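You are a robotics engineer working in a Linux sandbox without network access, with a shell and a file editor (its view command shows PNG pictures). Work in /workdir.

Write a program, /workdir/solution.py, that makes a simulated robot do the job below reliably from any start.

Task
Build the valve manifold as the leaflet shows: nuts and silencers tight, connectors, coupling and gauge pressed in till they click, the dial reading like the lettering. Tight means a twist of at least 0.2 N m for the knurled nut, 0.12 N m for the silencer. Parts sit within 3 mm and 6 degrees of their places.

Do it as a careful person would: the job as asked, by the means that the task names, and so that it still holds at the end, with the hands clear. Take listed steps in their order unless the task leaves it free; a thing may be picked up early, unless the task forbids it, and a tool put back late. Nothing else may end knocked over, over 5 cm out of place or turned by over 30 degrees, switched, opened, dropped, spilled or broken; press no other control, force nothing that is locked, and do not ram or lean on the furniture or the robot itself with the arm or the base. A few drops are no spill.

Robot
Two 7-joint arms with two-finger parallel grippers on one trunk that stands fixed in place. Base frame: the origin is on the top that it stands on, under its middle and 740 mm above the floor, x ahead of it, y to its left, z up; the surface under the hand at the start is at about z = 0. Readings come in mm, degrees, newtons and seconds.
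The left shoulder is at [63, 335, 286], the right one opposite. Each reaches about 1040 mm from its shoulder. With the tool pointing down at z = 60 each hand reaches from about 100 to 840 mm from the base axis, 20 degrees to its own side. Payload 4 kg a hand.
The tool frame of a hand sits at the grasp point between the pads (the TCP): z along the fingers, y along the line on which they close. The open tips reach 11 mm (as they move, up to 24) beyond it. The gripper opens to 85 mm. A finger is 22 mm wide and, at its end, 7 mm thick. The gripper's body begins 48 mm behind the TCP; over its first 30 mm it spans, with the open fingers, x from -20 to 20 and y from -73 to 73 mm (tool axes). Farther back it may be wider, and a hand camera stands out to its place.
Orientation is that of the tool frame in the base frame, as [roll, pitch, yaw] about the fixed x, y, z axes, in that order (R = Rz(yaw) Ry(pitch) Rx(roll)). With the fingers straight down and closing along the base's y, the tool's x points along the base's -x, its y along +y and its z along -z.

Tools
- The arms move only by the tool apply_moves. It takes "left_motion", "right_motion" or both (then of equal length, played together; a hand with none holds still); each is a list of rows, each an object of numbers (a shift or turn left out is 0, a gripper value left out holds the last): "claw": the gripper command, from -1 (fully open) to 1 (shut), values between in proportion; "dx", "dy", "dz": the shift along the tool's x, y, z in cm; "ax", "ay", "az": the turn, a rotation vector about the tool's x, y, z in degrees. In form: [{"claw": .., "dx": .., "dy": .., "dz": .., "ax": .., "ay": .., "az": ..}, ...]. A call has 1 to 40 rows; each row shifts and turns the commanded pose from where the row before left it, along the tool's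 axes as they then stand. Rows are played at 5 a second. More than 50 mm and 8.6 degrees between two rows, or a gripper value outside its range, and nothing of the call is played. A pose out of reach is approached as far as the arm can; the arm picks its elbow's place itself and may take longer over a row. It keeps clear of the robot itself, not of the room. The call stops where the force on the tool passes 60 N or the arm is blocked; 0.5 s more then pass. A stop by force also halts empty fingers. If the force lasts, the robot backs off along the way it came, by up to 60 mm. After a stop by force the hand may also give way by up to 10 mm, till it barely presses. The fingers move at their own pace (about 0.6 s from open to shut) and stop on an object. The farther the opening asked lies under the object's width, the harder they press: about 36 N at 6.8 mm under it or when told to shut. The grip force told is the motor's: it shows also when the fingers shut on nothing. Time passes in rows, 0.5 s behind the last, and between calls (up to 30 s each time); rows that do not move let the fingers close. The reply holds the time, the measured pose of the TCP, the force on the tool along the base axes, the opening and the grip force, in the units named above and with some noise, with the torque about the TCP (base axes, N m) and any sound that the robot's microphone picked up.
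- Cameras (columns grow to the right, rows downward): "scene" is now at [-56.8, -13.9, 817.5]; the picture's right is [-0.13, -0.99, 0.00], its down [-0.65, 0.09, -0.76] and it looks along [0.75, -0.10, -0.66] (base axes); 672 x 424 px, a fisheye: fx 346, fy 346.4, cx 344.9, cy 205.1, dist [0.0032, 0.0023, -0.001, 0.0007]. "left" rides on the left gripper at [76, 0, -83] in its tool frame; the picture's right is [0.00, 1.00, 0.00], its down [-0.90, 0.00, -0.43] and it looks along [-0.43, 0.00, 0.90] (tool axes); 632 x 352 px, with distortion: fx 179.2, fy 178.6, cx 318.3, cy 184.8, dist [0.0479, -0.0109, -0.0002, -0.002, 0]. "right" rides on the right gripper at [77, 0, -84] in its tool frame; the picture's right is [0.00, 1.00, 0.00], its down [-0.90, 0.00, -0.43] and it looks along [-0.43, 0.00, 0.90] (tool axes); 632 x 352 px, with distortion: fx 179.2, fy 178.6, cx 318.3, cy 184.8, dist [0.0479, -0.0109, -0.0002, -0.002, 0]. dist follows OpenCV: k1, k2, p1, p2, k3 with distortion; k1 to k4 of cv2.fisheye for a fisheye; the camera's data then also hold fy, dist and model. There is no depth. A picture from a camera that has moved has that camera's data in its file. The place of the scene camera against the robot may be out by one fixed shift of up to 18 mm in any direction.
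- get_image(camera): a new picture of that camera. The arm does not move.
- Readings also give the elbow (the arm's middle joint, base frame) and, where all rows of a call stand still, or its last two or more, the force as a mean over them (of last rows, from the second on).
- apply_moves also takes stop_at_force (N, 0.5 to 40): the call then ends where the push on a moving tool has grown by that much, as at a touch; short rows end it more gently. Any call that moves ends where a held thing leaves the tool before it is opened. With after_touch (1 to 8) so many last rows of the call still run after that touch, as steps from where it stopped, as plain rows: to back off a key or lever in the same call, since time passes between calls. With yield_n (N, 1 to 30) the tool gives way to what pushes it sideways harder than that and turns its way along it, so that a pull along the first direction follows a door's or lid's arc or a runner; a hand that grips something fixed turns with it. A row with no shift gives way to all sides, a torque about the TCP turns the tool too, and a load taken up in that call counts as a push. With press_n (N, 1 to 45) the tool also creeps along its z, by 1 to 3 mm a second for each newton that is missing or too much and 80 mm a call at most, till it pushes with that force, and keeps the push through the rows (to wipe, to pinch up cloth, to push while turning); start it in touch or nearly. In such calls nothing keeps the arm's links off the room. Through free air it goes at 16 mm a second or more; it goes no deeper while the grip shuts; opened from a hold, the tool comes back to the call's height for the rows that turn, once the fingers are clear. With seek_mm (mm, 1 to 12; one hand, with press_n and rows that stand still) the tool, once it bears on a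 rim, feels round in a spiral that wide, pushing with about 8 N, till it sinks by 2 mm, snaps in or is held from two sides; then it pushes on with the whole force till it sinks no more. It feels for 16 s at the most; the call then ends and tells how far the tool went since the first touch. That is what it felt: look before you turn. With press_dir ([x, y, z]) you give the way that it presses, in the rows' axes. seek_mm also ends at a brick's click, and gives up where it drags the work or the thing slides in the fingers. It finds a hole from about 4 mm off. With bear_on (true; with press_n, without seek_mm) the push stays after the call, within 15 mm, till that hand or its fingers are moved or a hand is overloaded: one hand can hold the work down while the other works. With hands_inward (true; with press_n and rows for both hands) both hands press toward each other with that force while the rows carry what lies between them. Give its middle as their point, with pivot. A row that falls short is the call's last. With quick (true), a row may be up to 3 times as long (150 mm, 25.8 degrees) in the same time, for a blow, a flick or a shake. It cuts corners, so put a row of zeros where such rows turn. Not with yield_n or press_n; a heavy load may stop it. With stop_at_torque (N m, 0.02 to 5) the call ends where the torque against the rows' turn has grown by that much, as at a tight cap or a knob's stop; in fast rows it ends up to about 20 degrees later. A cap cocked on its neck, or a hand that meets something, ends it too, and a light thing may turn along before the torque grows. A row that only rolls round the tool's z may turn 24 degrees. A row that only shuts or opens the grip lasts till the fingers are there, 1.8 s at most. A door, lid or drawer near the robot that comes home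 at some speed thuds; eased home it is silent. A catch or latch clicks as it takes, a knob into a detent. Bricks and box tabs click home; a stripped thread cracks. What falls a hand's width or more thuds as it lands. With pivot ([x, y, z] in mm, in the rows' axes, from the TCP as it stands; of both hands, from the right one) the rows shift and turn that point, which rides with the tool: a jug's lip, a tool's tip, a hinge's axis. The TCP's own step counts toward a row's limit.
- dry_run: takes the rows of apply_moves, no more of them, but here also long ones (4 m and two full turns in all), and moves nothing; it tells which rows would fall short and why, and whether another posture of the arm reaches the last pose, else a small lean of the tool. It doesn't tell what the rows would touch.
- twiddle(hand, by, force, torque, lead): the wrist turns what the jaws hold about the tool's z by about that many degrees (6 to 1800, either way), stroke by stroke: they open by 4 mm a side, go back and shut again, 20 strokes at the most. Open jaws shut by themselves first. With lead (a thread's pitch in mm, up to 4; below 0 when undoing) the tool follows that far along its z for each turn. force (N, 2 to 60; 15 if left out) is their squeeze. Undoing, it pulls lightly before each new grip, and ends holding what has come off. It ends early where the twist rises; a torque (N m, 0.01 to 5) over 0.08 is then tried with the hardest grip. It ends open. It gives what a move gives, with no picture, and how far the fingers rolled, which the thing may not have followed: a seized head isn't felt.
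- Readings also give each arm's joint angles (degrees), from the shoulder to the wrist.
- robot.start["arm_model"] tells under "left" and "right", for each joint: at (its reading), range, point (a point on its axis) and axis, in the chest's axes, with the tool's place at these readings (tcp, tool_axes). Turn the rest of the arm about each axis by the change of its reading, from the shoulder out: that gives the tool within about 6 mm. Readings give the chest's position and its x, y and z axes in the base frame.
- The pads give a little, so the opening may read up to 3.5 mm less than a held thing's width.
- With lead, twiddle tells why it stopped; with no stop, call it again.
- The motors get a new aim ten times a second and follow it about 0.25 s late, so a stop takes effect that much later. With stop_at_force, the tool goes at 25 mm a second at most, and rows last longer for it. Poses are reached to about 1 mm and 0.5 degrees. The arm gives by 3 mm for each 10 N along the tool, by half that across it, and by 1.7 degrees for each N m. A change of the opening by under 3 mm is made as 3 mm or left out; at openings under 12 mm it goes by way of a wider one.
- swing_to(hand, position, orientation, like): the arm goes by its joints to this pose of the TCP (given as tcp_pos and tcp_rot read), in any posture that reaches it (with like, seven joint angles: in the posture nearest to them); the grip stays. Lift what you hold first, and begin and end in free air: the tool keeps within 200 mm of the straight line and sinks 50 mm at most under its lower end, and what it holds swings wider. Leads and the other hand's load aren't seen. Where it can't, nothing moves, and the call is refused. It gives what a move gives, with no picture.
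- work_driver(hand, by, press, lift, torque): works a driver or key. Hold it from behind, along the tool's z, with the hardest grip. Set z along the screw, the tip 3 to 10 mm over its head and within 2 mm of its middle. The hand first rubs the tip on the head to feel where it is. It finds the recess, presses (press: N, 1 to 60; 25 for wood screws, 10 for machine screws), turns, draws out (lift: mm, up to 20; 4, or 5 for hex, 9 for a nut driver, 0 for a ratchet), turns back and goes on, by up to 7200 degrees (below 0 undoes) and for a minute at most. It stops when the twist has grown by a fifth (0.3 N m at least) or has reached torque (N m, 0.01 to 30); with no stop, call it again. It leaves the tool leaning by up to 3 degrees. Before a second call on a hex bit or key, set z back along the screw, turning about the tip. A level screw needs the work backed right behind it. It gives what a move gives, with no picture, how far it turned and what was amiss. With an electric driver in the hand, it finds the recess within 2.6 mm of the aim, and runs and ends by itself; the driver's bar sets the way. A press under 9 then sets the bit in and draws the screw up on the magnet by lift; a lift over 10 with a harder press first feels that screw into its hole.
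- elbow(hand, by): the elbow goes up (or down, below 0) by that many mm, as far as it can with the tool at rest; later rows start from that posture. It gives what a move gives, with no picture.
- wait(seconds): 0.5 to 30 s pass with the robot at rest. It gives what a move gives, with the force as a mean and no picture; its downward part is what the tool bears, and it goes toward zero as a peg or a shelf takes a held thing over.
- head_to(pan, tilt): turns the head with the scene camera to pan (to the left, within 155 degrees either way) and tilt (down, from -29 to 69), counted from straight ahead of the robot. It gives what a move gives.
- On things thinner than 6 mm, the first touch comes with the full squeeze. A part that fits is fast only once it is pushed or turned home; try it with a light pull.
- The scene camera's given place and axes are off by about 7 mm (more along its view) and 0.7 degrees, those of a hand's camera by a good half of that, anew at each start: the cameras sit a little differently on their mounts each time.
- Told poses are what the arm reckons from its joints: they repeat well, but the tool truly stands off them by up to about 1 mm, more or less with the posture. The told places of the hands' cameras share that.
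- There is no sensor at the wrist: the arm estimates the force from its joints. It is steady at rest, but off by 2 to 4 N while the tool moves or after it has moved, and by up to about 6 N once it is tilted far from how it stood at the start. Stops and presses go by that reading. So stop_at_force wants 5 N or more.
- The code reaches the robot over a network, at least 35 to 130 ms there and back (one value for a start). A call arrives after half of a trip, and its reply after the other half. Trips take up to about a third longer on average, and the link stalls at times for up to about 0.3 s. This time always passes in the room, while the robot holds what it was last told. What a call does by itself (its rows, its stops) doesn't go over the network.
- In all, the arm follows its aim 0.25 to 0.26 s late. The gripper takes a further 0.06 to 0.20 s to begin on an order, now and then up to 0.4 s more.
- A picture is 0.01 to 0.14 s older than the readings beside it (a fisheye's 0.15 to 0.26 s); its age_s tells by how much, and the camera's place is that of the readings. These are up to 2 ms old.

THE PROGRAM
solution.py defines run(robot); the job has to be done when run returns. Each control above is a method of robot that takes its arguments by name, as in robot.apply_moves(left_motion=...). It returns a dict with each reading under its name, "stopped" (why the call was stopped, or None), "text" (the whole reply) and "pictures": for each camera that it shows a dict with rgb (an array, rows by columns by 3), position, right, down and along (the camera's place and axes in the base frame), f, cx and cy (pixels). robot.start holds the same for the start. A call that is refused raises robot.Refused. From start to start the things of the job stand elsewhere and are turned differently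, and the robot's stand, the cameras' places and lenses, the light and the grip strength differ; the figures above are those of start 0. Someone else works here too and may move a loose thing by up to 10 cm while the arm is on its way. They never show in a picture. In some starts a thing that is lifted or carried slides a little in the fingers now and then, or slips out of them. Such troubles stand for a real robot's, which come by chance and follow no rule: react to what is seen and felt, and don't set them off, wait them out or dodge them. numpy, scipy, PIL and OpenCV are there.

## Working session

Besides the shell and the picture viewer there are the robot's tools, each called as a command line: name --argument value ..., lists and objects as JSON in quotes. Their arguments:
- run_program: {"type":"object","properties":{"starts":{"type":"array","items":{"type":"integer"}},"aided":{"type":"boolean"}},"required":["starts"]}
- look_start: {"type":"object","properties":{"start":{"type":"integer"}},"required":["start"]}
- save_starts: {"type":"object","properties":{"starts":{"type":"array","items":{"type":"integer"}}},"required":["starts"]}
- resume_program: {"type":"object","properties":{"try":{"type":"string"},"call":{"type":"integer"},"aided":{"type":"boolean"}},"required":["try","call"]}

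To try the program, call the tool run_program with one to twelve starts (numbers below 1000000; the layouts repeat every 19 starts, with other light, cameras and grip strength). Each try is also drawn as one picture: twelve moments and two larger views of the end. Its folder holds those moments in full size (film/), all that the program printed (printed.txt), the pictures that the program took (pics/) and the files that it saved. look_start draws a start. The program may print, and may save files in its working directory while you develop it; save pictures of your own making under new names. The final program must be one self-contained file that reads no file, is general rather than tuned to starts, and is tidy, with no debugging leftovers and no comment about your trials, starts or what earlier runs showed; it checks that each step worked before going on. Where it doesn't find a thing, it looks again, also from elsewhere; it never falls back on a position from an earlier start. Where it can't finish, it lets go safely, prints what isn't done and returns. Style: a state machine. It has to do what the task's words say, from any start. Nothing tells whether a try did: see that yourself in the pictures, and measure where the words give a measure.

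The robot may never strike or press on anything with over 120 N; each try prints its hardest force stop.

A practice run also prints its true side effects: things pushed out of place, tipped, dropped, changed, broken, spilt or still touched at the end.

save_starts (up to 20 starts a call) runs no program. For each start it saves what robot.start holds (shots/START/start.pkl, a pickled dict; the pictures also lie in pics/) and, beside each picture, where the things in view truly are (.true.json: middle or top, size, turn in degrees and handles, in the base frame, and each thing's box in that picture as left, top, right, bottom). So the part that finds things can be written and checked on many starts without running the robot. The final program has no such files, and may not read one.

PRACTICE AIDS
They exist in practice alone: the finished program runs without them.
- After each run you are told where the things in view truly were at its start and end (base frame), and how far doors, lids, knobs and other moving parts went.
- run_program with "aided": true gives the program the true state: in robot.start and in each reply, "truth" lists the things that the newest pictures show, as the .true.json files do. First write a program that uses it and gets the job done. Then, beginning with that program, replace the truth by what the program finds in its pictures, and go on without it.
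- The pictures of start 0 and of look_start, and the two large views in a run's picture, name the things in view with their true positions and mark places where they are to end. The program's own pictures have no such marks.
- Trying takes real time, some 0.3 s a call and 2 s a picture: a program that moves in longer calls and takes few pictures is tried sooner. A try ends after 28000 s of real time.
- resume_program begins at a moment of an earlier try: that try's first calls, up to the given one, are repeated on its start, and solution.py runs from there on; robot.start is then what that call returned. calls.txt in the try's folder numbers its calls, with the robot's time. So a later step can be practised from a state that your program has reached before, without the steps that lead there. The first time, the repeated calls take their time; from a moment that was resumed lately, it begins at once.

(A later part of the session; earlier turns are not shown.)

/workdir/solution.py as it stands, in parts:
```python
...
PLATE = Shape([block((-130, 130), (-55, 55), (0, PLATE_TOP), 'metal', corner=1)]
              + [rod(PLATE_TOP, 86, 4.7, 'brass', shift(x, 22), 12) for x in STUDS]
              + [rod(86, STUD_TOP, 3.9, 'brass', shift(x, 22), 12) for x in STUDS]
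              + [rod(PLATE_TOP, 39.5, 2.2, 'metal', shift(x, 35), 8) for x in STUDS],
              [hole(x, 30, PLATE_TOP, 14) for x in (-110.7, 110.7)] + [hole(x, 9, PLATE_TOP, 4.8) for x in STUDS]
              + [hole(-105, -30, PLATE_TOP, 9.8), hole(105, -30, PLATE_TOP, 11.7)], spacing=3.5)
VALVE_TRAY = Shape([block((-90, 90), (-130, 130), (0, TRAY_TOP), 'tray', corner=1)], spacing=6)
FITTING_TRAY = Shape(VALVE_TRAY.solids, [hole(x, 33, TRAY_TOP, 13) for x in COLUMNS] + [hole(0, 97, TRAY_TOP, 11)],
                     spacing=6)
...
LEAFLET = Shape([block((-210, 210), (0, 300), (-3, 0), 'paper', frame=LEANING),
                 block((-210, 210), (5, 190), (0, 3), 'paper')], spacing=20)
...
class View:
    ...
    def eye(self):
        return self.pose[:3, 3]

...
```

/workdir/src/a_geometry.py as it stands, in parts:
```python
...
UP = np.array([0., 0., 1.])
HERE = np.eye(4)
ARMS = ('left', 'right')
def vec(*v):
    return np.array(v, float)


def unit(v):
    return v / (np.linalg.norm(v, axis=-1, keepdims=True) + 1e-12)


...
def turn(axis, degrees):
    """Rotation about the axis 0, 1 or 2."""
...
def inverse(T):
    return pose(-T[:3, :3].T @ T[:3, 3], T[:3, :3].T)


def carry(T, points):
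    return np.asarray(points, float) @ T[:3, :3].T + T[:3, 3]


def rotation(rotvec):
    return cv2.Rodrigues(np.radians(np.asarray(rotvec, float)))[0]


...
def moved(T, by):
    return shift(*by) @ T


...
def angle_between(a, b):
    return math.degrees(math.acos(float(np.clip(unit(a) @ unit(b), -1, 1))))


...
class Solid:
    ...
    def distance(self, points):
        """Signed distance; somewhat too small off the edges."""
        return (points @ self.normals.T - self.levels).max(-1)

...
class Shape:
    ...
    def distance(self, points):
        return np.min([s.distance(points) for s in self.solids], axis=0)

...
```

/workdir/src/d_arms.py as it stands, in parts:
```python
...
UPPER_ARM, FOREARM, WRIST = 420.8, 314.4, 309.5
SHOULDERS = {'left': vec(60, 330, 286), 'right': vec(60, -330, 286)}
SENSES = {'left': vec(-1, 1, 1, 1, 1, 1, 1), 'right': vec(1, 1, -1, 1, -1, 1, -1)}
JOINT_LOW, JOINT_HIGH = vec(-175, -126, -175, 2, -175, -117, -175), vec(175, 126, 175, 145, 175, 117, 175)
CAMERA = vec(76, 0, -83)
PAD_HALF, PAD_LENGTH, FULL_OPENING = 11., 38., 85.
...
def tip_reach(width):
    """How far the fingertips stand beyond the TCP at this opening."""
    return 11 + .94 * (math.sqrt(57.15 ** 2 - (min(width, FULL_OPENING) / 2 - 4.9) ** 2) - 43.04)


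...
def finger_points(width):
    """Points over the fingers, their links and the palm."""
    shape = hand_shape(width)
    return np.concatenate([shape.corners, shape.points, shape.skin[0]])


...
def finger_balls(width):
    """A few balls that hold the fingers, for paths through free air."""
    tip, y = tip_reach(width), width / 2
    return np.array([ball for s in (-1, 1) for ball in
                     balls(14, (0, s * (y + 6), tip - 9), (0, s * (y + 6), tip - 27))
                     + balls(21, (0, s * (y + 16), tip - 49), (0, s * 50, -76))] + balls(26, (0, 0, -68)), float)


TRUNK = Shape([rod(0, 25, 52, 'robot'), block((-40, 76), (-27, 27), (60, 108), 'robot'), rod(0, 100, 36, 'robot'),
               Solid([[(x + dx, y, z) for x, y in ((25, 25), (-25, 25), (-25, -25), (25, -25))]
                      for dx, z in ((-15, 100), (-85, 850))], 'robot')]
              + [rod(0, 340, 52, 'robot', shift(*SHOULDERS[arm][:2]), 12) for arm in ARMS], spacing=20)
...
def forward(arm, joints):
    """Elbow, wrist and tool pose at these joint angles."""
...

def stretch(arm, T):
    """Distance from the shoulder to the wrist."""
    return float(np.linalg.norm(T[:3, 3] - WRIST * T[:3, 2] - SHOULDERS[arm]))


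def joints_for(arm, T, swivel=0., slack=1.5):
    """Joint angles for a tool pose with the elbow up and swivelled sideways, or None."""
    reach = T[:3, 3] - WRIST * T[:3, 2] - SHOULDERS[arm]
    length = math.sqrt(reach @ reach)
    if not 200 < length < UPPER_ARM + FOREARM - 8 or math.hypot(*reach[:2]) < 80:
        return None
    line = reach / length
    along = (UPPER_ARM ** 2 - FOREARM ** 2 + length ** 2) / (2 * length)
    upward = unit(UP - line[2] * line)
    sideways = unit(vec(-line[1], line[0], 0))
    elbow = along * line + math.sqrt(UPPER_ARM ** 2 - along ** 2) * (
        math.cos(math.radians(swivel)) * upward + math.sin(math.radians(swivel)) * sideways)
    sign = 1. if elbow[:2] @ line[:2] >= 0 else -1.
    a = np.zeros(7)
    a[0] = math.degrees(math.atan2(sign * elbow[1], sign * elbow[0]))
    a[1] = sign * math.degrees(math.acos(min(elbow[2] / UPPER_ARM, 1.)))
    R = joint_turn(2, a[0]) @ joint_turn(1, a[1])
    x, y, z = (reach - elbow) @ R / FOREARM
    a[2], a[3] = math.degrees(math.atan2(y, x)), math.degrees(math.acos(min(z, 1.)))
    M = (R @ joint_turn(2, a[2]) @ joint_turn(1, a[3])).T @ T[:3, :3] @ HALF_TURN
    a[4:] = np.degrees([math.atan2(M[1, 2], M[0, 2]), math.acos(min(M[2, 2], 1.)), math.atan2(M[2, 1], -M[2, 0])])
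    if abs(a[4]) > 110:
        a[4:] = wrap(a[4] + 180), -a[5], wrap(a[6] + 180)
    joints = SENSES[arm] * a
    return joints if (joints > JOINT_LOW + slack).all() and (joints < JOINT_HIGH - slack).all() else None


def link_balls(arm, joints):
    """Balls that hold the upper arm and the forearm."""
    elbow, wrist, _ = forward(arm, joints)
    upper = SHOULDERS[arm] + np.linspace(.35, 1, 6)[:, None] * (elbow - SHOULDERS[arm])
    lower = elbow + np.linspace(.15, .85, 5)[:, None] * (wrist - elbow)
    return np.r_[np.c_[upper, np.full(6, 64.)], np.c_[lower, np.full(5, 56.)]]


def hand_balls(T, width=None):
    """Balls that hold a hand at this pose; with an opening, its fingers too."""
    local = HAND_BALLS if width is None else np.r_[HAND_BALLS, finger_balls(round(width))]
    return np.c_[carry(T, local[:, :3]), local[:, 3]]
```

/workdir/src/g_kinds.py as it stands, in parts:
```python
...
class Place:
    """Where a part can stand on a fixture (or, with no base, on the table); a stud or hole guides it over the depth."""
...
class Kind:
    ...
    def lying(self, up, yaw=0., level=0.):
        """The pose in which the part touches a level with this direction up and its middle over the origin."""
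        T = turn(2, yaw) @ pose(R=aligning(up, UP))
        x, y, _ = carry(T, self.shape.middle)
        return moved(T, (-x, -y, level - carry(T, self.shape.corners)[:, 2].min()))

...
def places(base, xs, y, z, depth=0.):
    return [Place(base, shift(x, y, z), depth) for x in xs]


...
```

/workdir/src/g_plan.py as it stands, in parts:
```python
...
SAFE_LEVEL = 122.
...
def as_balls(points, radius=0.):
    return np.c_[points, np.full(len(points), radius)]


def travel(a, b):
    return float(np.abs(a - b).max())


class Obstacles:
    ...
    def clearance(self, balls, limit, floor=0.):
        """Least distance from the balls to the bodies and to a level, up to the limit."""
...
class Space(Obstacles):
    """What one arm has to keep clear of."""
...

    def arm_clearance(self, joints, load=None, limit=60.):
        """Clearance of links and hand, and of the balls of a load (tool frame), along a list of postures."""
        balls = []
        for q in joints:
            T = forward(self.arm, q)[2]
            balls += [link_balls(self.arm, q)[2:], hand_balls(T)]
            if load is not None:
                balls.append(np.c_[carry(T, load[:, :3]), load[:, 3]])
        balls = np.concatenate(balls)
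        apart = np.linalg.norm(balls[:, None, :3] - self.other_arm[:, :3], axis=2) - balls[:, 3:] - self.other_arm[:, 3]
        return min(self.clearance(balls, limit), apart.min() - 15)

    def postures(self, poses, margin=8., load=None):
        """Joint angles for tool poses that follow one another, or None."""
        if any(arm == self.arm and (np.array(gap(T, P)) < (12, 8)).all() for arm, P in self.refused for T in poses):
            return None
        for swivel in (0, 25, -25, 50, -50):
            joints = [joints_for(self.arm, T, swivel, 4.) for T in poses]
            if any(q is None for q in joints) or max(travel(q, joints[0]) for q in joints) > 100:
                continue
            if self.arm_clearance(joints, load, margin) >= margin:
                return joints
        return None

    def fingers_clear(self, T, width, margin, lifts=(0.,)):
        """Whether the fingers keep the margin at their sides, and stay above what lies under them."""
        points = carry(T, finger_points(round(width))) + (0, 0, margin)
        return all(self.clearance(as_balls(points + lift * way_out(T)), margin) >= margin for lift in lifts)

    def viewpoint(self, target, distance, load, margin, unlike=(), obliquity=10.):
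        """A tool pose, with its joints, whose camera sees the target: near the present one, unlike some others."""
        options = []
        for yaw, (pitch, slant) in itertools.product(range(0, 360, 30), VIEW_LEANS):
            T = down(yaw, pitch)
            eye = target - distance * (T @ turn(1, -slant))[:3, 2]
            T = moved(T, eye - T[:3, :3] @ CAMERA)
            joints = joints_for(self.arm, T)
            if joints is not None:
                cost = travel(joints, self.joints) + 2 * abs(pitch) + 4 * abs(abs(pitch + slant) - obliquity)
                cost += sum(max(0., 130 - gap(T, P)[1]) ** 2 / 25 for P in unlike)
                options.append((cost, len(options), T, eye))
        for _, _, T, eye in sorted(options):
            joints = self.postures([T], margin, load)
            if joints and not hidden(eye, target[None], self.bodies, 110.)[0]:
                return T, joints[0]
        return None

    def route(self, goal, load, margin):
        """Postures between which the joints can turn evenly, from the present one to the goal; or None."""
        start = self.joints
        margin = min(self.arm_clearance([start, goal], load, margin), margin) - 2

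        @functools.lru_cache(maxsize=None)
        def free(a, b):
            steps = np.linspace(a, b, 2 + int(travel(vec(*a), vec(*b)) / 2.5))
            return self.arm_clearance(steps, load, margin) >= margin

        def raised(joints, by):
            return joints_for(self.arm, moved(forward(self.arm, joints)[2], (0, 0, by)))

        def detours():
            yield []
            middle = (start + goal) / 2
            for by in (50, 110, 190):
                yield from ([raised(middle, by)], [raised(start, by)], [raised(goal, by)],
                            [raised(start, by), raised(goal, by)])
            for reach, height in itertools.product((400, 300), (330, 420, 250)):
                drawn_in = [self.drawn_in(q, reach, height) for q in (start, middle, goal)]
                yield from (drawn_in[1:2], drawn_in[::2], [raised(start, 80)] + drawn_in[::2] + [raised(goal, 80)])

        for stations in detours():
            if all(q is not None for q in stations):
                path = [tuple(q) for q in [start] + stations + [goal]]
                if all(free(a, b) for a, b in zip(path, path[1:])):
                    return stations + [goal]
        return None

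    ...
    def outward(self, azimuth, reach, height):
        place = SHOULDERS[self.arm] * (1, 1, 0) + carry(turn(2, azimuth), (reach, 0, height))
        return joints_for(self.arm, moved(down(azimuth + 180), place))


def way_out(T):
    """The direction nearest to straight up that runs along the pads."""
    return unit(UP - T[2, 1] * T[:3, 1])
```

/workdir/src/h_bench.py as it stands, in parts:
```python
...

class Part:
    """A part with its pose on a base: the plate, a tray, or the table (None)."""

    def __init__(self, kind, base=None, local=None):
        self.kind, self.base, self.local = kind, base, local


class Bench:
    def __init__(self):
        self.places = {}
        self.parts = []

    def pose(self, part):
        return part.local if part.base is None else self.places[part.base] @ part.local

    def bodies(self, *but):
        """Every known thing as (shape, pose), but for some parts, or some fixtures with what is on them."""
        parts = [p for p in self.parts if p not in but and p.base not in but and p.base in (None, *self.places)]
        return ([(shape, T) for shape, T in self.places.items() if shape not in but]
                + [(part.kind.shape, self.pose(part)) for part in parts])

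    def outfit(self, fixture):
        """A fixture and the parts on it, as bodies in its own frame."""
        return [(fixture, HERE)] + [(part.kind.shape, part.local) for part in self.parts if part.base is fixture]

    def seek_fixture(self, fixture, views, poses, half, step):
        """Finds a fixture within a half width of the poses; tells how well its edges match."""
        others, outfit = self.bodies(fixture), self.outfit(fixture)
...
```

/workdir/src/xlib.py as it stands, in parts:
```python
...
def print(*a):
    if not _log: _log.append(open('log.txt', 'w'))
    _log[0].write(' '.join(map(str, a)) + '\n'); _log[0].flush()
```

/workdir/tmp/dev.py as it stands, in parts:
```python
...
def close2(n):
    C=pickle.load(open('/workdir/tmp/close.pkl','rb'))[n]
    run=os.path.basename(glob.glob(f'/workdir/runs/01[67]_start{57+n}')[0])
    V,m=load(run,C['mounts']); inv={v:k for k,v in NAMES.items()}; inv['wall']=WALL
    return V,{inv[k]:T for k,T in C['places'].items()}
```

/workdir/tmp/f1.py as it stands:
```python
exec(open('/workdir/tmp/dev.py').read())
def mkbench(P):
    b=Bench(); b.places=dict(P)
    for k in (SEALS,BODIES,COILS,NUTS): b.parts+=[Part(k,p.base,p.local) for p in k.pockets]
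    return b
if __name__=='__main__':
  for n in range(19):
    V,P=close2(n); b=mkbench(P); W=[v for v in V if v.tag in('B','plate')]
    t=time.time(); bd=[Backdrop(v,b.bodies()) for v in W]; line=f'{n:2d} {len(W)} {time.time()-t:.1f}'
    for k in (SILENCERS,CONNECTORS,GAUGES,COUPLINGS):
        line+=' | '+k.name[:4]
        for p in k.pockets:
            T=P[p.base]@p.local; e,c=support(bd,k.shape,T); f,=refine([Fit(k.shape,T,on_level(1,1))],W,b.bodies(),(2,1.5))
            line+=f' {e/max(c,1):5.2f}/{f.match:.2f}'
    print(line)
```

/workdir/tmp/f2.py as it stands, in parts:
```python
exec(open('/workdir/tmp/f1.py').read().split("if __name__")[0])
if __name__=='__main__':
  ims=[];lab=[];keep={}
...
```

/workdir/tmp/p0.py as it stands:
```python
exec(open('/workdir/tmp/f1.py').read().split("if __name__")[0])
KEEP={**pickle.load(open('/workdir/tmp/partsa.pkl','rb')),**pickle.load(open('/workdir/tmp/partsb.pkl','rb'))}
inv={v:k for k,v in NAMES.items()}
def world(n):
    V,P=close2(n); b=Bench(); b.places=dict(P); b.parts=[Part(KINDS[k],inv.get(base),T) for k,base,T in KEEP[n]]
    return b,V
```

```bash
cd /workdir; python - <<'E'
p='src/d_arms.py'; s=open(p).read()
s=s.replace("JOINT_LOW, JOINT_HIGH = vec(-175, -126, -175, 2, -175, -117, -175), vec(175, 126, 175, 145, 175, 117, 175)",
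"JOINT_LOW, JOINT_HIGH = vec(-171, -123, -171, 5, -171, -114, -167), vec(171, 123, 171, 143.5, 171, 114, 167)")
s=s.replace("def joints_for(arm, T, swivel=0., slack=1.5):","def joints_for(arm, T, swivel=0.):")
s=s.replace("(joints > JOINT_LOW + slack).all() and (joints < JOINT_HIGH - slack).all()","(joints > JOINT_LOW).all() and (joints < JOINT_HIGH).all()")
a=s.index('def stretch'); b=s.index('def joints_for')
s=s[:a]+s[b:]
open(p,'w').write(s)
p='src/g_plan.py'; s=open(p).read()
s=s.replace("joints_for(self.arm, T, swivel, 4.)","joints_for(self.arm, T, swivel)")
s=s.replace("def arm_clearance(self, joints, load=None, limit=60.):","def arm_clearance(self, joints, load=None, limit=60., floor=0.):")
s=s.replace("return min(self.clearance(balls, limit), apart.min() - 15)","return min(self.clearance(balls, limit, floor), apart.min() - 15)")
a=s.index('    def fingers_clear'); b=s.index('    def viewpoint')
s=s[:a]+s[b:]
s=s.replace("margin = min(self.arm_clearance([start, goal], load, margin), margin) - 2","floor = SAFE_LEVEL - 20 - margin\n        margin = self.arm_clearance([start, goal], load, margin, floor) - 3")
s=s.replace("return self.arm_clearance(steps, load, margin) >= margin","return self.arm_clearance(steps, load, margin, floor) >= margin")
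s=s[:s.index('\n\ndef way_out')]
open(p,'w').write(s)
p='src/h_bench.py'; s=open(p).read()
a=s.index('class Part:'); b=s.index('    def outfit')
s=s[:a]+'''class Part:
    """A part with its pose on a base: the plate, a tray, or the table (None); place is its pocket or seat."""

    def __init__(self, kind, base, local, place=None):
        self.kind, self.base, self.local, self.place = kind, base, local, place


class Bench:
    def __init__(self):
        self.places = {}
        self.parts = []

    def pose(self, thing):
        """The pose of a part or a place in the room."""
        return thing.local if thing.base is None else self.places[thing.base] @ thing.local

    def bodies(self, *but):
        """Every known thing as (shape, pose), but for some parts, or some fixtures with what is on them."""
        parts = [p for p in self.parts if p not in but and p.base in (None, *self.places)
                 and (p.base is None or p.base not in but)]
        return ([(shape, T) for shape, T in self.places.items() if shape not in but]
                + [(part.kind.shape, self.pose(part)) for part in parts])

    def is_free(self, place):
        return all(part.place is not place for part in self.parts)

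'''+s[b:]
open(p,'w').write(s)
E
cat > src/i_planner.py <<'E'


# ---------------------------------------------------------------------------
# Holds, and the choice of one that serves to take a part up and to put it down
# ---------------------------------------------------------------------------

ROOM, STROKE_STEP = 3.5, 12
OPENINGS = ((14, 0), (10, 6), (7, 14))
DEPTHS = (-7, -4, -1.5, .5, 2.5, 5, 8, 12, 17)


class Hold:
    """The tool's pose in a part's frame; a straight hold has the tool's z down the part's axis."""

    def __init__(self, shape, tool, width, cost=0., is_straight=False):
        self.shape, self.tool, self.width, self.cost, self.is_straight = shape, tool, width, cost, is_straight

    @functools.cached_property
    def is_possible(self):
        return self.shape.distance(carry(self.tool, finger_points(round(self.width + 5)))).min() > 1

    def rolled(self, roll):
        return Hold(self.shape, roll @ self.tool, self.width, self.cost, self.is_straight)

    def load(self):
        """Balls, in the tool frame, that hold the fingers and the part."""
        part = [(*carry(inverse(self.tool), solid.middle), .8 * solid.radius) for solid in self.shape.solids]
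        return np.r_[finger_balls(round(self.width)), part]


@functools.lru_cache(maxsize=None)
def holds_of(kind):
    holds = []
    for grip in kind.grips:
        axis, middle = np.eye(3)[grip.axis], (grip.low + grip.high) / 2
        face = np.array(list(itertools.product(np.linspace(-.47, .47, 11), repeat=3))) * (grip.high - grip.low)
        face = np.unique(face * (1 - axis), axis=0)
        angles = range(0, 360, 15)
        if kind.is_round:
            angles = [0] if grip.axis == 2 else [*range(0, 181, 15), 4]
        options = []
        for sign, angle, side, depth in itertools.product((1, -1), angles, (0, 7, -7), DEPTHS):
            z = rotation(angle * axis) @ (RIGHT if grip.axis == 2 else BOTTOM)
            R = np.c_[np.cross(sign * axis, z), sign * axis, z]
            x, _, along = (face @ R).T
            tip = along.max() - depth
            covered = (np.abs(x - side) < PAD_HALF - 1.5) & (along < tip - .5) & (along > tip - PAD_LENGTH + 4)
            if covered.any():
                lever = np.linalg.norm(middle + face[covered].mean(0) - kind.shape.middle)
                cost = grip.cost + .5 * abs(side) + .4 * lever + 15 * (angle == 4) + 1.5 * max(along.min() + 6 - tip, 0)
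                tool = pose(middle + R @ vec(side, 0, tip - tip_reach(grip.width)), R)
                options.append((covered.mean(), tool, cost, grip.axis != 2 and angle < 5 and side == 0))
        most = max(share for share, *_ in options)
        holds += [Hold(kind.shape, tool, grip.width, cost + 30 * (1 - share / most), is_straight)
                  for share, tool, cost, is_straight in options if share > .3 * most]
    return holds


class Way:
    """From a tool pose along a direction, and on up to where the hand is over everything."""

    def __init__(self, tool, direction, lowest, depth):
        self.direction = direction
        self.bend = moved(tool, max(45., depth + 12) * direction)
        self.top = moved(self.bend, max(SAFE_LEVEL - lowest - (self.bend - tool)[2, 3], 0.) * UP)
        self.joints = None


class Stance:
    """A hold at a pose of the part, with the ways for the empty and the loaded hand and the free roll of the tool."""

    def __init__(self, place, T, hold, opening, empty, loaded, arc):
        self.place, self.pose, self.hold, self.tool = place, T, hold, T @ hold.tool
        self.opening, self.empty, self.loaded, self.arc = opening, empty, loaded, arc


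class Stances:
    """A table of costs for holds at options (place, pose, cost); guessed at first, and worked out on demand."""

    def __init__(self, space, holds, options, turning=False):
        self.space, self.holds, self.options, self.turning, self.known = space, holds, options, turning, {}
        tools = np.array([T for _, T, _ in options]) @ np.array([hold.tool for hold in holds])[:, None]
        lean = np.degrees(np.arccos(np.clip(-tools[..., 2, 2], -1, 1)))
        slant = np.degrees(np.arcsin(np.minimum(np.abs(tools[..., 2, 1]), 1)))
        reach = np.linalg.norm(tools[..., :3, 3] - WRIST * tools[..., :3, 2] - SHOULDERS[space.arm], axis=-1)
        width = np.array([[hold.width, tip_reach(hold.width)] for hold in holds])[:, None]
        tip = (tools[..., 2, 3] + width[..., 1] * tools[..., 2, 2] - PAD_HALF * np.abs(tools[..., 2, 0])
               - (width[..., 0] / 2 + 7) * np.abs(tools[..., 2, 1]))
        costs = (.2 * lean + .5 * np.maximum(lean - 45, 0) + slant + .1 * np.maximum(np.abs(reach - 480) - 180, 0)
                 + [cost for _, _, cost in options])
        self.costs = np.where((lean < 69) & (slant < 31) & (reach > 250) & (reach < 727) & (tip > .2), costs, np.inf)

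    def settle(self, h):
        """The stance for the cheapest option of a hold; None if it has just turned out impossible."""
        k = self.costs[h].argmin()
        if (h, k) not in self.known:
            cost, self.known[h, k] = self.examine(self.holds[h], *self.options[k][:2])
            self.costs[h, k] += cost
        return self.known[h, k]

    def room(self, tool, width):
        """The room at the sides of the fingers, less a little if they all but touch something under them."""
        points = carry(tool, finger_points(round(width)))
        under = self.space.clearance(as_balls(points), 2.)
        if under < .2:
            return under
        return self.space.clearance(as_balls(points + ROOM * UP), ROOM) - .25 * (2 - under)

    def examine(self, hold, place, T):
        tool, space, impossible = T @ hold.tool, self.space, (np.inf, None)
        if self.room(tool, hold.width) < .4 or not hold.is_possible or not space.postures([tool]):
            return impossible
        cost, opening = min((cost + 10 * (ROOM - room), hold.width + play) if room > .4 else (np.inf, 0)
                            for play, cost in OPENINGS if hold.width + play < FULL_OPENING
                            for room in [self.room(tool, hold.width + play)])
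        if not opening:
            return impossible
        along_pads = unit(UP - tool[2, 1] * tool[:3, 1])
        directions = [along_pads, unit(along_pads - tool[:3, 2]), -tool[:3, 2]]
        fingers, part = carry(tool, finger_points(round(hold.width))), carry(T, hold.shape.points)
        empty = self.way(tool, carry(tool, finger_points(round(opening))), directions, 0.)
        if place.depth:
            loaded = self.way(tool, fingers, [UP], place.depth, part[:, 2].min())
        else:
            loaded = self.way(tool, np.r_[fingers, part], [UP] + directions, 0.)
        arc = self.free_arc(tool, hold.width + 8) if self.turning and empty and loaded else (0, 168)
        if not (empty and loaded) or arc[1] < 48:
            return impossible
        cost += (168 - arc[1] + arc[0]) / 6 + 10 * sum(1 - way.direction[2] for way in (empty, loaded))
        return cost + .02 * travel(empty.joints, space.joints), Stance(place, T, hold, opening, empty, loaded, arc)

    def way(self, tool, points, directions, depth, lowest=np.inf):
        """The first of the directions along which the points come free."""
        space, balls = self.space, hand_balls(tool)
        least = min(space.clearance(as_balls(points), 1.), 1.) - .7
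        lowest = min(lowest, points[:, 2].min(), (balls[:, 2] - balls[:, 3]).min())
        for direction in directions:
            way = Way(tool, direction, lowest, depth)
            shifts = [k * direction for k in (4, 10, 18, 30, 45)] + [(way.bend + way.top - 2 * tool)[:3, 3] / 2]
            if all(space.clearance(as_balls(points + by), least) >= least for by in shifts):
                joints = space.postures([tool, way.bend, way.top])
                if joints:
                    way.joints = joints[-1]
                    return way
        return None

    def free_arc(self, tool, width):
        """How far the tool can roll back and on."""
        arc = [0, 0]
        for end, step in ((1, STROKE_STEP), (0, -STROKE_STEP)):
            while arc[1] - arc[0] < 168:
                rolls = [tool @ turn(2, arc[end] + k * step) for k in (0, 1, 2)]
                if self.room(rolls[1], width) < 2.5 or not self.space.postures(rolls):
                    break
                arc[end] += step
        return arc


def cheapest(tables, limit=np.inf):
    """The cost of the best hold that serves in all the tables, and its stance in each; None if over the limit."""
    best, patience = None, 120
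    own = np.array([hold.cost for hold in tables[0].holds])
    while patience:
        totals = own + sum(table.costs.min(1) for table in tables)
        h = totals.argmin()
        if totals[h] >= limit:
            break
        stances = list(itertools.takewhile(bool, (table.settle(h) for table in tables)))
        if len(stances) == len(tables):
            total = own[h] + sum(table.costs[h].min() for table in tables)
            if total == totals[h] or total < limit and all(table.settle(h) is s for table, s in zip(tables, stances)):
                best, limit = (total, *stances), total
        patience -= best is not None
    return best


class Planner:
    """Plans the next move of a part with one arm: onto a seat, else into a pocket, else onto the table."""

    def __init__(self, bench, space, kind):
        self.bench, self.space, self.kind = bench, space, kind

    def taking(self, holds, place, T):
        twins = self.kind.twins if place.base is None else [t for t in self.kind.twins if t[2, 2] > 0]
        if holds[0] not in holds_of(self.kind):
            twins = [HERE]
        return Stances(self.space, holds, [(place, T @ twin, 0.) for twin in twins])

    def putting(self, holds, places):
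        """Stances at the places; a gauge on its seat has to read one way."""
        options, kind = [], self.kind
        for place in places:
            rolls = ROLLS if kind.is_round and place not in GAUGES.seats else [HERE]
            options += [(place, self.bench.pose(place) @ roll, 0.) for roll in rolls]
        return Stances(self.space, holds, options, bool(kind.thread) and places[0] in kind.seats)

    def to_seat(self, place, T, seats, limit):
        holds = [h for h in holds_of(self.kind) if h.is_straight or not (self.kind.thread or self.kind.clicks)]
        if self.kind is GAUGES:
            holds = [hold.rolled(roll) for hold in holds for roll in ROLLS]
        return cheapest([self.taking(holds, place, T), self.putting(holds, seats)], limit)

    def to_pocket(self, place, T, limit):
        pockets = [pocket for pocket in self.kind.pockets if self.is_clear(pocket)]
        if not pockets:
            return None
        holds = holds_of(self.kind)
        return cheapest([self.taking(holds, place, T), self.putting(holds, pockets)], limit)

    def is_clear(self, place):
        """Whether nothing lies in the way of a part at this place."""
        points = carry(self.bench.pose(place), self.kind.shape.points) + (place.depth + 4) * UP
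        return self.space.clearance(as_balls(points), 2.) >= 2

    def open_spots(self):
        """Points of the table between the fixtures and the robot that have much room around them."""
        corners = [carry(self.bench.places[f], f.corners) for f in (PLATE, VALVE_TRAY, FITTING_TRAY, LEAFLET)]
        hull = cv2.convexHull(np.concatenate(corners + [TRUNK.corners])[:, :2].astype(np.float32))
        spots, shoulder = [], SHOULDERS[self.space.arm]
        for x, y in itertools.product(range(0, 800, 20), range(-700, 700, 20)):
            reach = math.hypot(x - shoulder[0], y - shoulder[1])
            if 220 < reach < 640 and cv2.pointPolygonTest(hull, (x, y), True) > 40:
                room = self.space.clearance(vec((x, y, 10, 0)), 110., -200.)
                away = np.linalg.norm(self.bench.pose(self.kind.pockets[0])[:2, 3] - (x, y))
                spots.append((room - .05 * abs(reach - 420) - .04 * away, room, vec(x, y, 0)))
        chosen = []
        for _, room, spot in sorted(spots, key=lambda spot: -spot[0]):
            if room > 45 and all(np.linalg.norm(spot - other) > 100 for other in chosen):
                chosen.append(spot)
        return chosen[:2]

    def rests(self):
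        """Places on the table, in every way in which the part lies still."""
        return [Place(None, moved(self.kind.lying(up, yaw), spot))
                for spot in self.open_spots() for up in self.kind.rests for yaw in range(0, 360, 30)]

    def to_table(self, place, T, seats, limit):
        """A move to a rest from which the part can go on."""
        holds, rests = holds_of(self.kind), self.rests()
        if not rests:
            return None
        tables = [self.taking(holds, place, T), self.putting(holds, rests)]
        for _ in range(10):
            plan = cheapest(tables, limit)
            if plan is None:
                break
            rest = plan[2].place
            if self.to_seat(rest, rest.local, seats, np.inf) or self.to_pocket(rest, rest.local, np.inf):
                return plan
            tables[1].costs[:, [option[0] is rest for option in tables[1].options]] = np.inf
        return None
E
sed -i 's/\[a-h\]_/[a-i]_/' tmp/dev.py
cat >> tmp/p0.py <<'E'
def world(n):
    V,P=close2(n); b=Bench(); b.places=dict(P); b.parts=[]
    for k,base,T in KEEP[n]:
        kind=KINDS[k]; pl=[p for p in kind.pockets if base and np.allclose(p.local,T)]
        b.parts.append(Part(kind,inv.get(base),T,pl[0] if pl else None))
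    return b,V
def parked(b,arm):
    sp=Space(arm,b.bodies(),np.array([[0,0,-5000,1.]]),np.zeros(7)); opts=[]
    work=np.array([b.places[f][:3,3] for f in (PLATE,VALVE_TRAY,FITTING_TRAY)])
    for az in range(-80,81,10):
        q=sp.outward(az,250,380)
        if q is not None and sp.arm_clearance([q],finger_balls(85))>45: opts.append((-np.linalg.norm(work-forward(arm,q)[1],axis=1).min(),az,q))
    return min(opts)[2]
def limbs(arm,q): return np.r_[link_balls(arm,q),hand_balls(forward(arm,q)[2],85)]
def dst(s):
    t=s.tool; return f"lean{angle_between(t[:3,2],-UP):.0f}{'^' if t[2,0]>0 else 'v'} sl{math.degrees(math.asin(abs(t[2,1]))):.0f} op{s.opening-s.hold.width:.0f}"+(f' arc{s.arc}' if s.arc!=(0,168) else '')+('' if min(s.empty.direction[2],s.loaded.direction[2])>.99 else ' slanted')
E
cat > tmp/p1.py <<'E'
exec(open('/workdir/tmp/p0.py').read())
verbose=sys.argv[1]=='v'
for n in map(int,sys.argv[2:]):
    b,V=world(n); Q={a:parked(b,a) for a in ARMS}; arm='left'; t00=time.time()
    for kind in KINDS:
        for _ in range(12):
            seats=[s for s in kind.seats if b.is_free(s)]
            parts=[p for p in b.parts if p.kind is kind and p.place not in kind.seats]
            if not seats: break
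            if not parts: print(n,kind.name,'MISSING'); break
            t=time.time(); best=None
            for stage in ('seat','pocket','table'):
                for p in parts:
                    for a in sorted(ARMS,key=lambda a:a!=arm):
                        o=ARMS[1-ARMS.index(a)]; pl=Planner(b,Space(a,b.bodies(p),limbs(o,Q[o]),Q[a]),kind)
                        here=p.place or Place(p.base,p.local); lim=(best[0] if best else np.inf)-25*(a!=arm)
                        if stage=='pocket' and p.place: continue
                        r=pl.to_seat(here,b.pose(p),seats,lim) if stage=='seat' else pl.to_pocket(here,b.pose(p),lim) if stage=='pocket' else pl.to_table(here,b.pose(p),seats,lim)
                        if r: best=(r[0]+25*(a!=arm),r[1],r[2],a,p)
                if best: break
            if not best: print(n,kind.name,'NO PLAN',[(carry(inverse(b.places[FITTING_TRAY]),b.pose(p)[:3,3]).round(),b.pose(p)[2,:3].round(2)) for p in parts],round(time.time()-t)); break
            c,pick,put,arm,p=best
            if verbose or stage!='seat' or c>90: print(n,kind.name[:5],stage,arm[0],f'c{c:.0f} w{pick.hold.width:.0f}',dst(pick),'|',dst(put),f'{time.time()-t:.0f}s')
            p.base,p.local,p.place=put.place.base,(put.place.local if put.place.base else put.pose),(put.place if put.place.base else None); Q2=put.empty.joints
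    print(n,'total',round(time.time()-t00),flush=True)
E
timeout 550 python tmp/p1.py v 0
```

```text
0 silencer NO PLAN [(array([ 72., 182.,  13.]), array([-0.  ,  0.98, -0.21])), (array([-103.,  140.,   13.]), array([ 0.  ,  0.98, -0.21]))] 27
0 seal  seat l c29 w42 lean0^ sl0 op14 | lean0^ sl0 op14 7s
0 seal  seat r c51 w42 lean0^ sl0 op14 | lean0^ sl0 op14 5s
0 seal  seat r c29 w42 lean0^ sl0 op14 | lean0^ sl0 op14 1s
0 valve seat r c26 w52 lean0^ sl0 op14 | lean0^ sl0 op14 5s
0 valve seat r c27 w52 lean0^ sl0 op14 | lean0^ sl0 op14 3s
0 valve seat r c30 w52 lean0^ sl0 op14 | lean0^ sl0 op14 1s
0 coil seat r c18 w30 lean0^ sl0 op14 | lean0^ sl0 op14 2s
0 coil seat r c18 w30 lean0^ sl0 op14 | lean0^ sl0 op14 1s
0 coil seat r c25 w30 lean0^ sl0 op14 | lean0^ sl0 op14 0s
0 knurl seat l c31 w25 lean0^ sl0 op14 | lean0^ sl0 op14 arc[0, 168] 0s
0 knurl table l c23 w25 lean15^ sl0 op14 | lean15^ sl0 op14 20s
0 knurl seat l c26 w25 lean4^ sl0 op14 | lean4^ sl0 op14 arc[0, 168] 16s
0 knurl table l c28 w25 lean30^ sl0 op14 | lean30^ sl0 op14 21s
0 knurl seat l c31 w25 lean4^ sl0 op14 | lean4^ sl0 op14 arc[0, 168] 20s
0 conne seat r c36 w24 lean0v sl0 op14 | lean0^ sl0 op14 1s
0 conne pocket r c38 w38 lean45v sl0 op14 | lean45^ sl0 op14 0s
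0 conne table r c28 w38 lean30v sl0 op14 | lean30v sl0 op14 2s
0 conne pocket r c38 w38 lean45^ sl0 op14 | lean45v sl0 op14 1s
0 conne seat r c13 w24 lean0v sl0 op14 | lean0^ sl0 op14 0s
0 conne table r c35 w38 lean45v sl0 op14 | lean45^ sl0 op14 1s
0 conne pocket r c38 w38 lean45^ sl0 op14 | lean45v sl0 op14 0s
0 conne table r c35 w38 lean45v sl0 op14 | lean45^ sl0 op14 1s
0 conne pocket r c38 w38 lean45^ sl0 op14 | lean45v sl0 op14 0s
0 conne table r c35 w38 lean45v sl0 op14 | lean45^ sl0 op14 1s
0 conne pocket r c38 w38 lean45^ sl0 op14 | lean45v sl0 op14 0s
0 conne table r c35 w38 lean45v sl0 op14 | lean45^ sl0 op14 1s
0 gauge table r c23 w40 lean45v sl0 op14 | lean45^ sl0 op14 2s
0 gauge pocket r c26 w40 lean45^ sl0 op14 | lean45v sl0 op14 1s
0 gauge table r c23 w40 lean45v sl0 op14 | lean45^ sl0 op14 2s
0 gauge pocket r c26 w40 lean45^ sl0 op14 | lean45v sl0 op14 1s
0 gauge table r c23 w40 lean45v sl0 op14 | lean45^ sl0 op14 2s
0 gauge pocket r c26 w40 lean45^ sl0 op14 | lean45v sl0 op14 1s
0 gauge table r c23 w40 lean45v sl0 op14 | lean45^ sl0 op14 2s
0 gauge pocket r c26 w40 lean45^ sl0 op14 | lean45v sl0 op14 1s
0 gauge table r c23 w40 lean45v sl0 op14 | lean45^ sl0 op14 2s
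0 gauge pocket r c26 w40 lean45^ sl0 op14 | lean45v sl0 op14 1s
0 gauge table r c23 w40 lean45v sl0 op14 | lean45^ sl0 op14 2s
0 gauge pocket r c26 w40 lean45^ sl0 op14 | lean45v sl0 op14 1s
0 coupl pocket r c43 w19 lean45v sl0 op14 | lean45^ sl0 op14 1s
0 coupl seat r c5 w19 lean0^ sl0 op14 | lean0^ sl0 op14 0s
0 total 156
```

```bash
cd /workdir; cat > tmp/p2.py <<'E'
exec(open('/workdir/tmp/p0.py').read())
import collections
def why(tab,n=300):
    C=collections.Counter(); idx=np.argwhere(np.isfinite(tab.costs)); np.random.seed(0); np.random.shuffle(idx)
    for h,k in idx[:n]:
        hold=tab.holds[h]; place,T,_=tab.options[k]; tool=T@hold.tool
        r='room' if tab.room(tool,hold.width)<.4 else 'self' if not hold.is_possible else 'ik' if joints_for(tab.space.arm,tool) is None else 'post' if not tab.space.postures([tool]) else 'open' if tab.room(tool,hold.width+7)<.4 else 'ok' if tab.examine(hold,place,T)[1] else 'way'
        C[r]+=1
    return len(idx),dict(C)
if __name__=='__main__':
    b,V=world(0); Q={a:parked(b,a) for a in ARMS}
    def mk(p,a):
        o=ARMS[1-ARMS.index(a)]; return Planner(b,Space(a,b.bodies(p),limbs(o,Q[o]),Q[a]),p.kind)
    for k in KINDS: print(k.name,len(holds_of(k)),sum(h.is_straight for h in holds_of(k)),sum(h.is_possible for h in holds_of(k)))
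    p=[p for p in b.parts if p.kind is SILENCERS][0]; pl=mk(p,'right'); H=holds_of(SILENCERS)
    print(why(pl.taking(H,Place(None,p.local),p.local)),why(pl.putting(H,SILENCERS.pockets)),why(pl.putting([h for h in H if h.is_straight],SILENCERS.seats),60))
    p=[p for p in b.parts if p.kind is GAUGES][0]; pl=mk(p,'right'); H=[h.rolled(r) for h in holds_of(GAUGES) if h.is_straight for r in ROLLS]
    print(why(pl.taking(H,p.place,b.pose(p))),why(pl.putting(H,GAUGES.seats)))
E
python tmp/p2.py
```

```text
silencer 482 24 482
seal plate 2028 16 2028
valve body 3384 24 2582
coil 3668 30 2962
knurled nut 528 28 528
connector 2900 28 2900
gauge 540 28 540
coupling 570 32 570
(434, {'ok': 212, 'post': 30, 'ik': 18, 'open': 18, 'room': 16, 'way': 6}) (8266, {'ok': 84, 'room': 204, 'ik': 10, 'post': 2}) (644, {'ok': 3, 'room': 46, 'way': 6, 'ik': 4, 'open': 1})
(672, {'ok': 265, 'room': 21, 'ik': 14}) (0, {})
```

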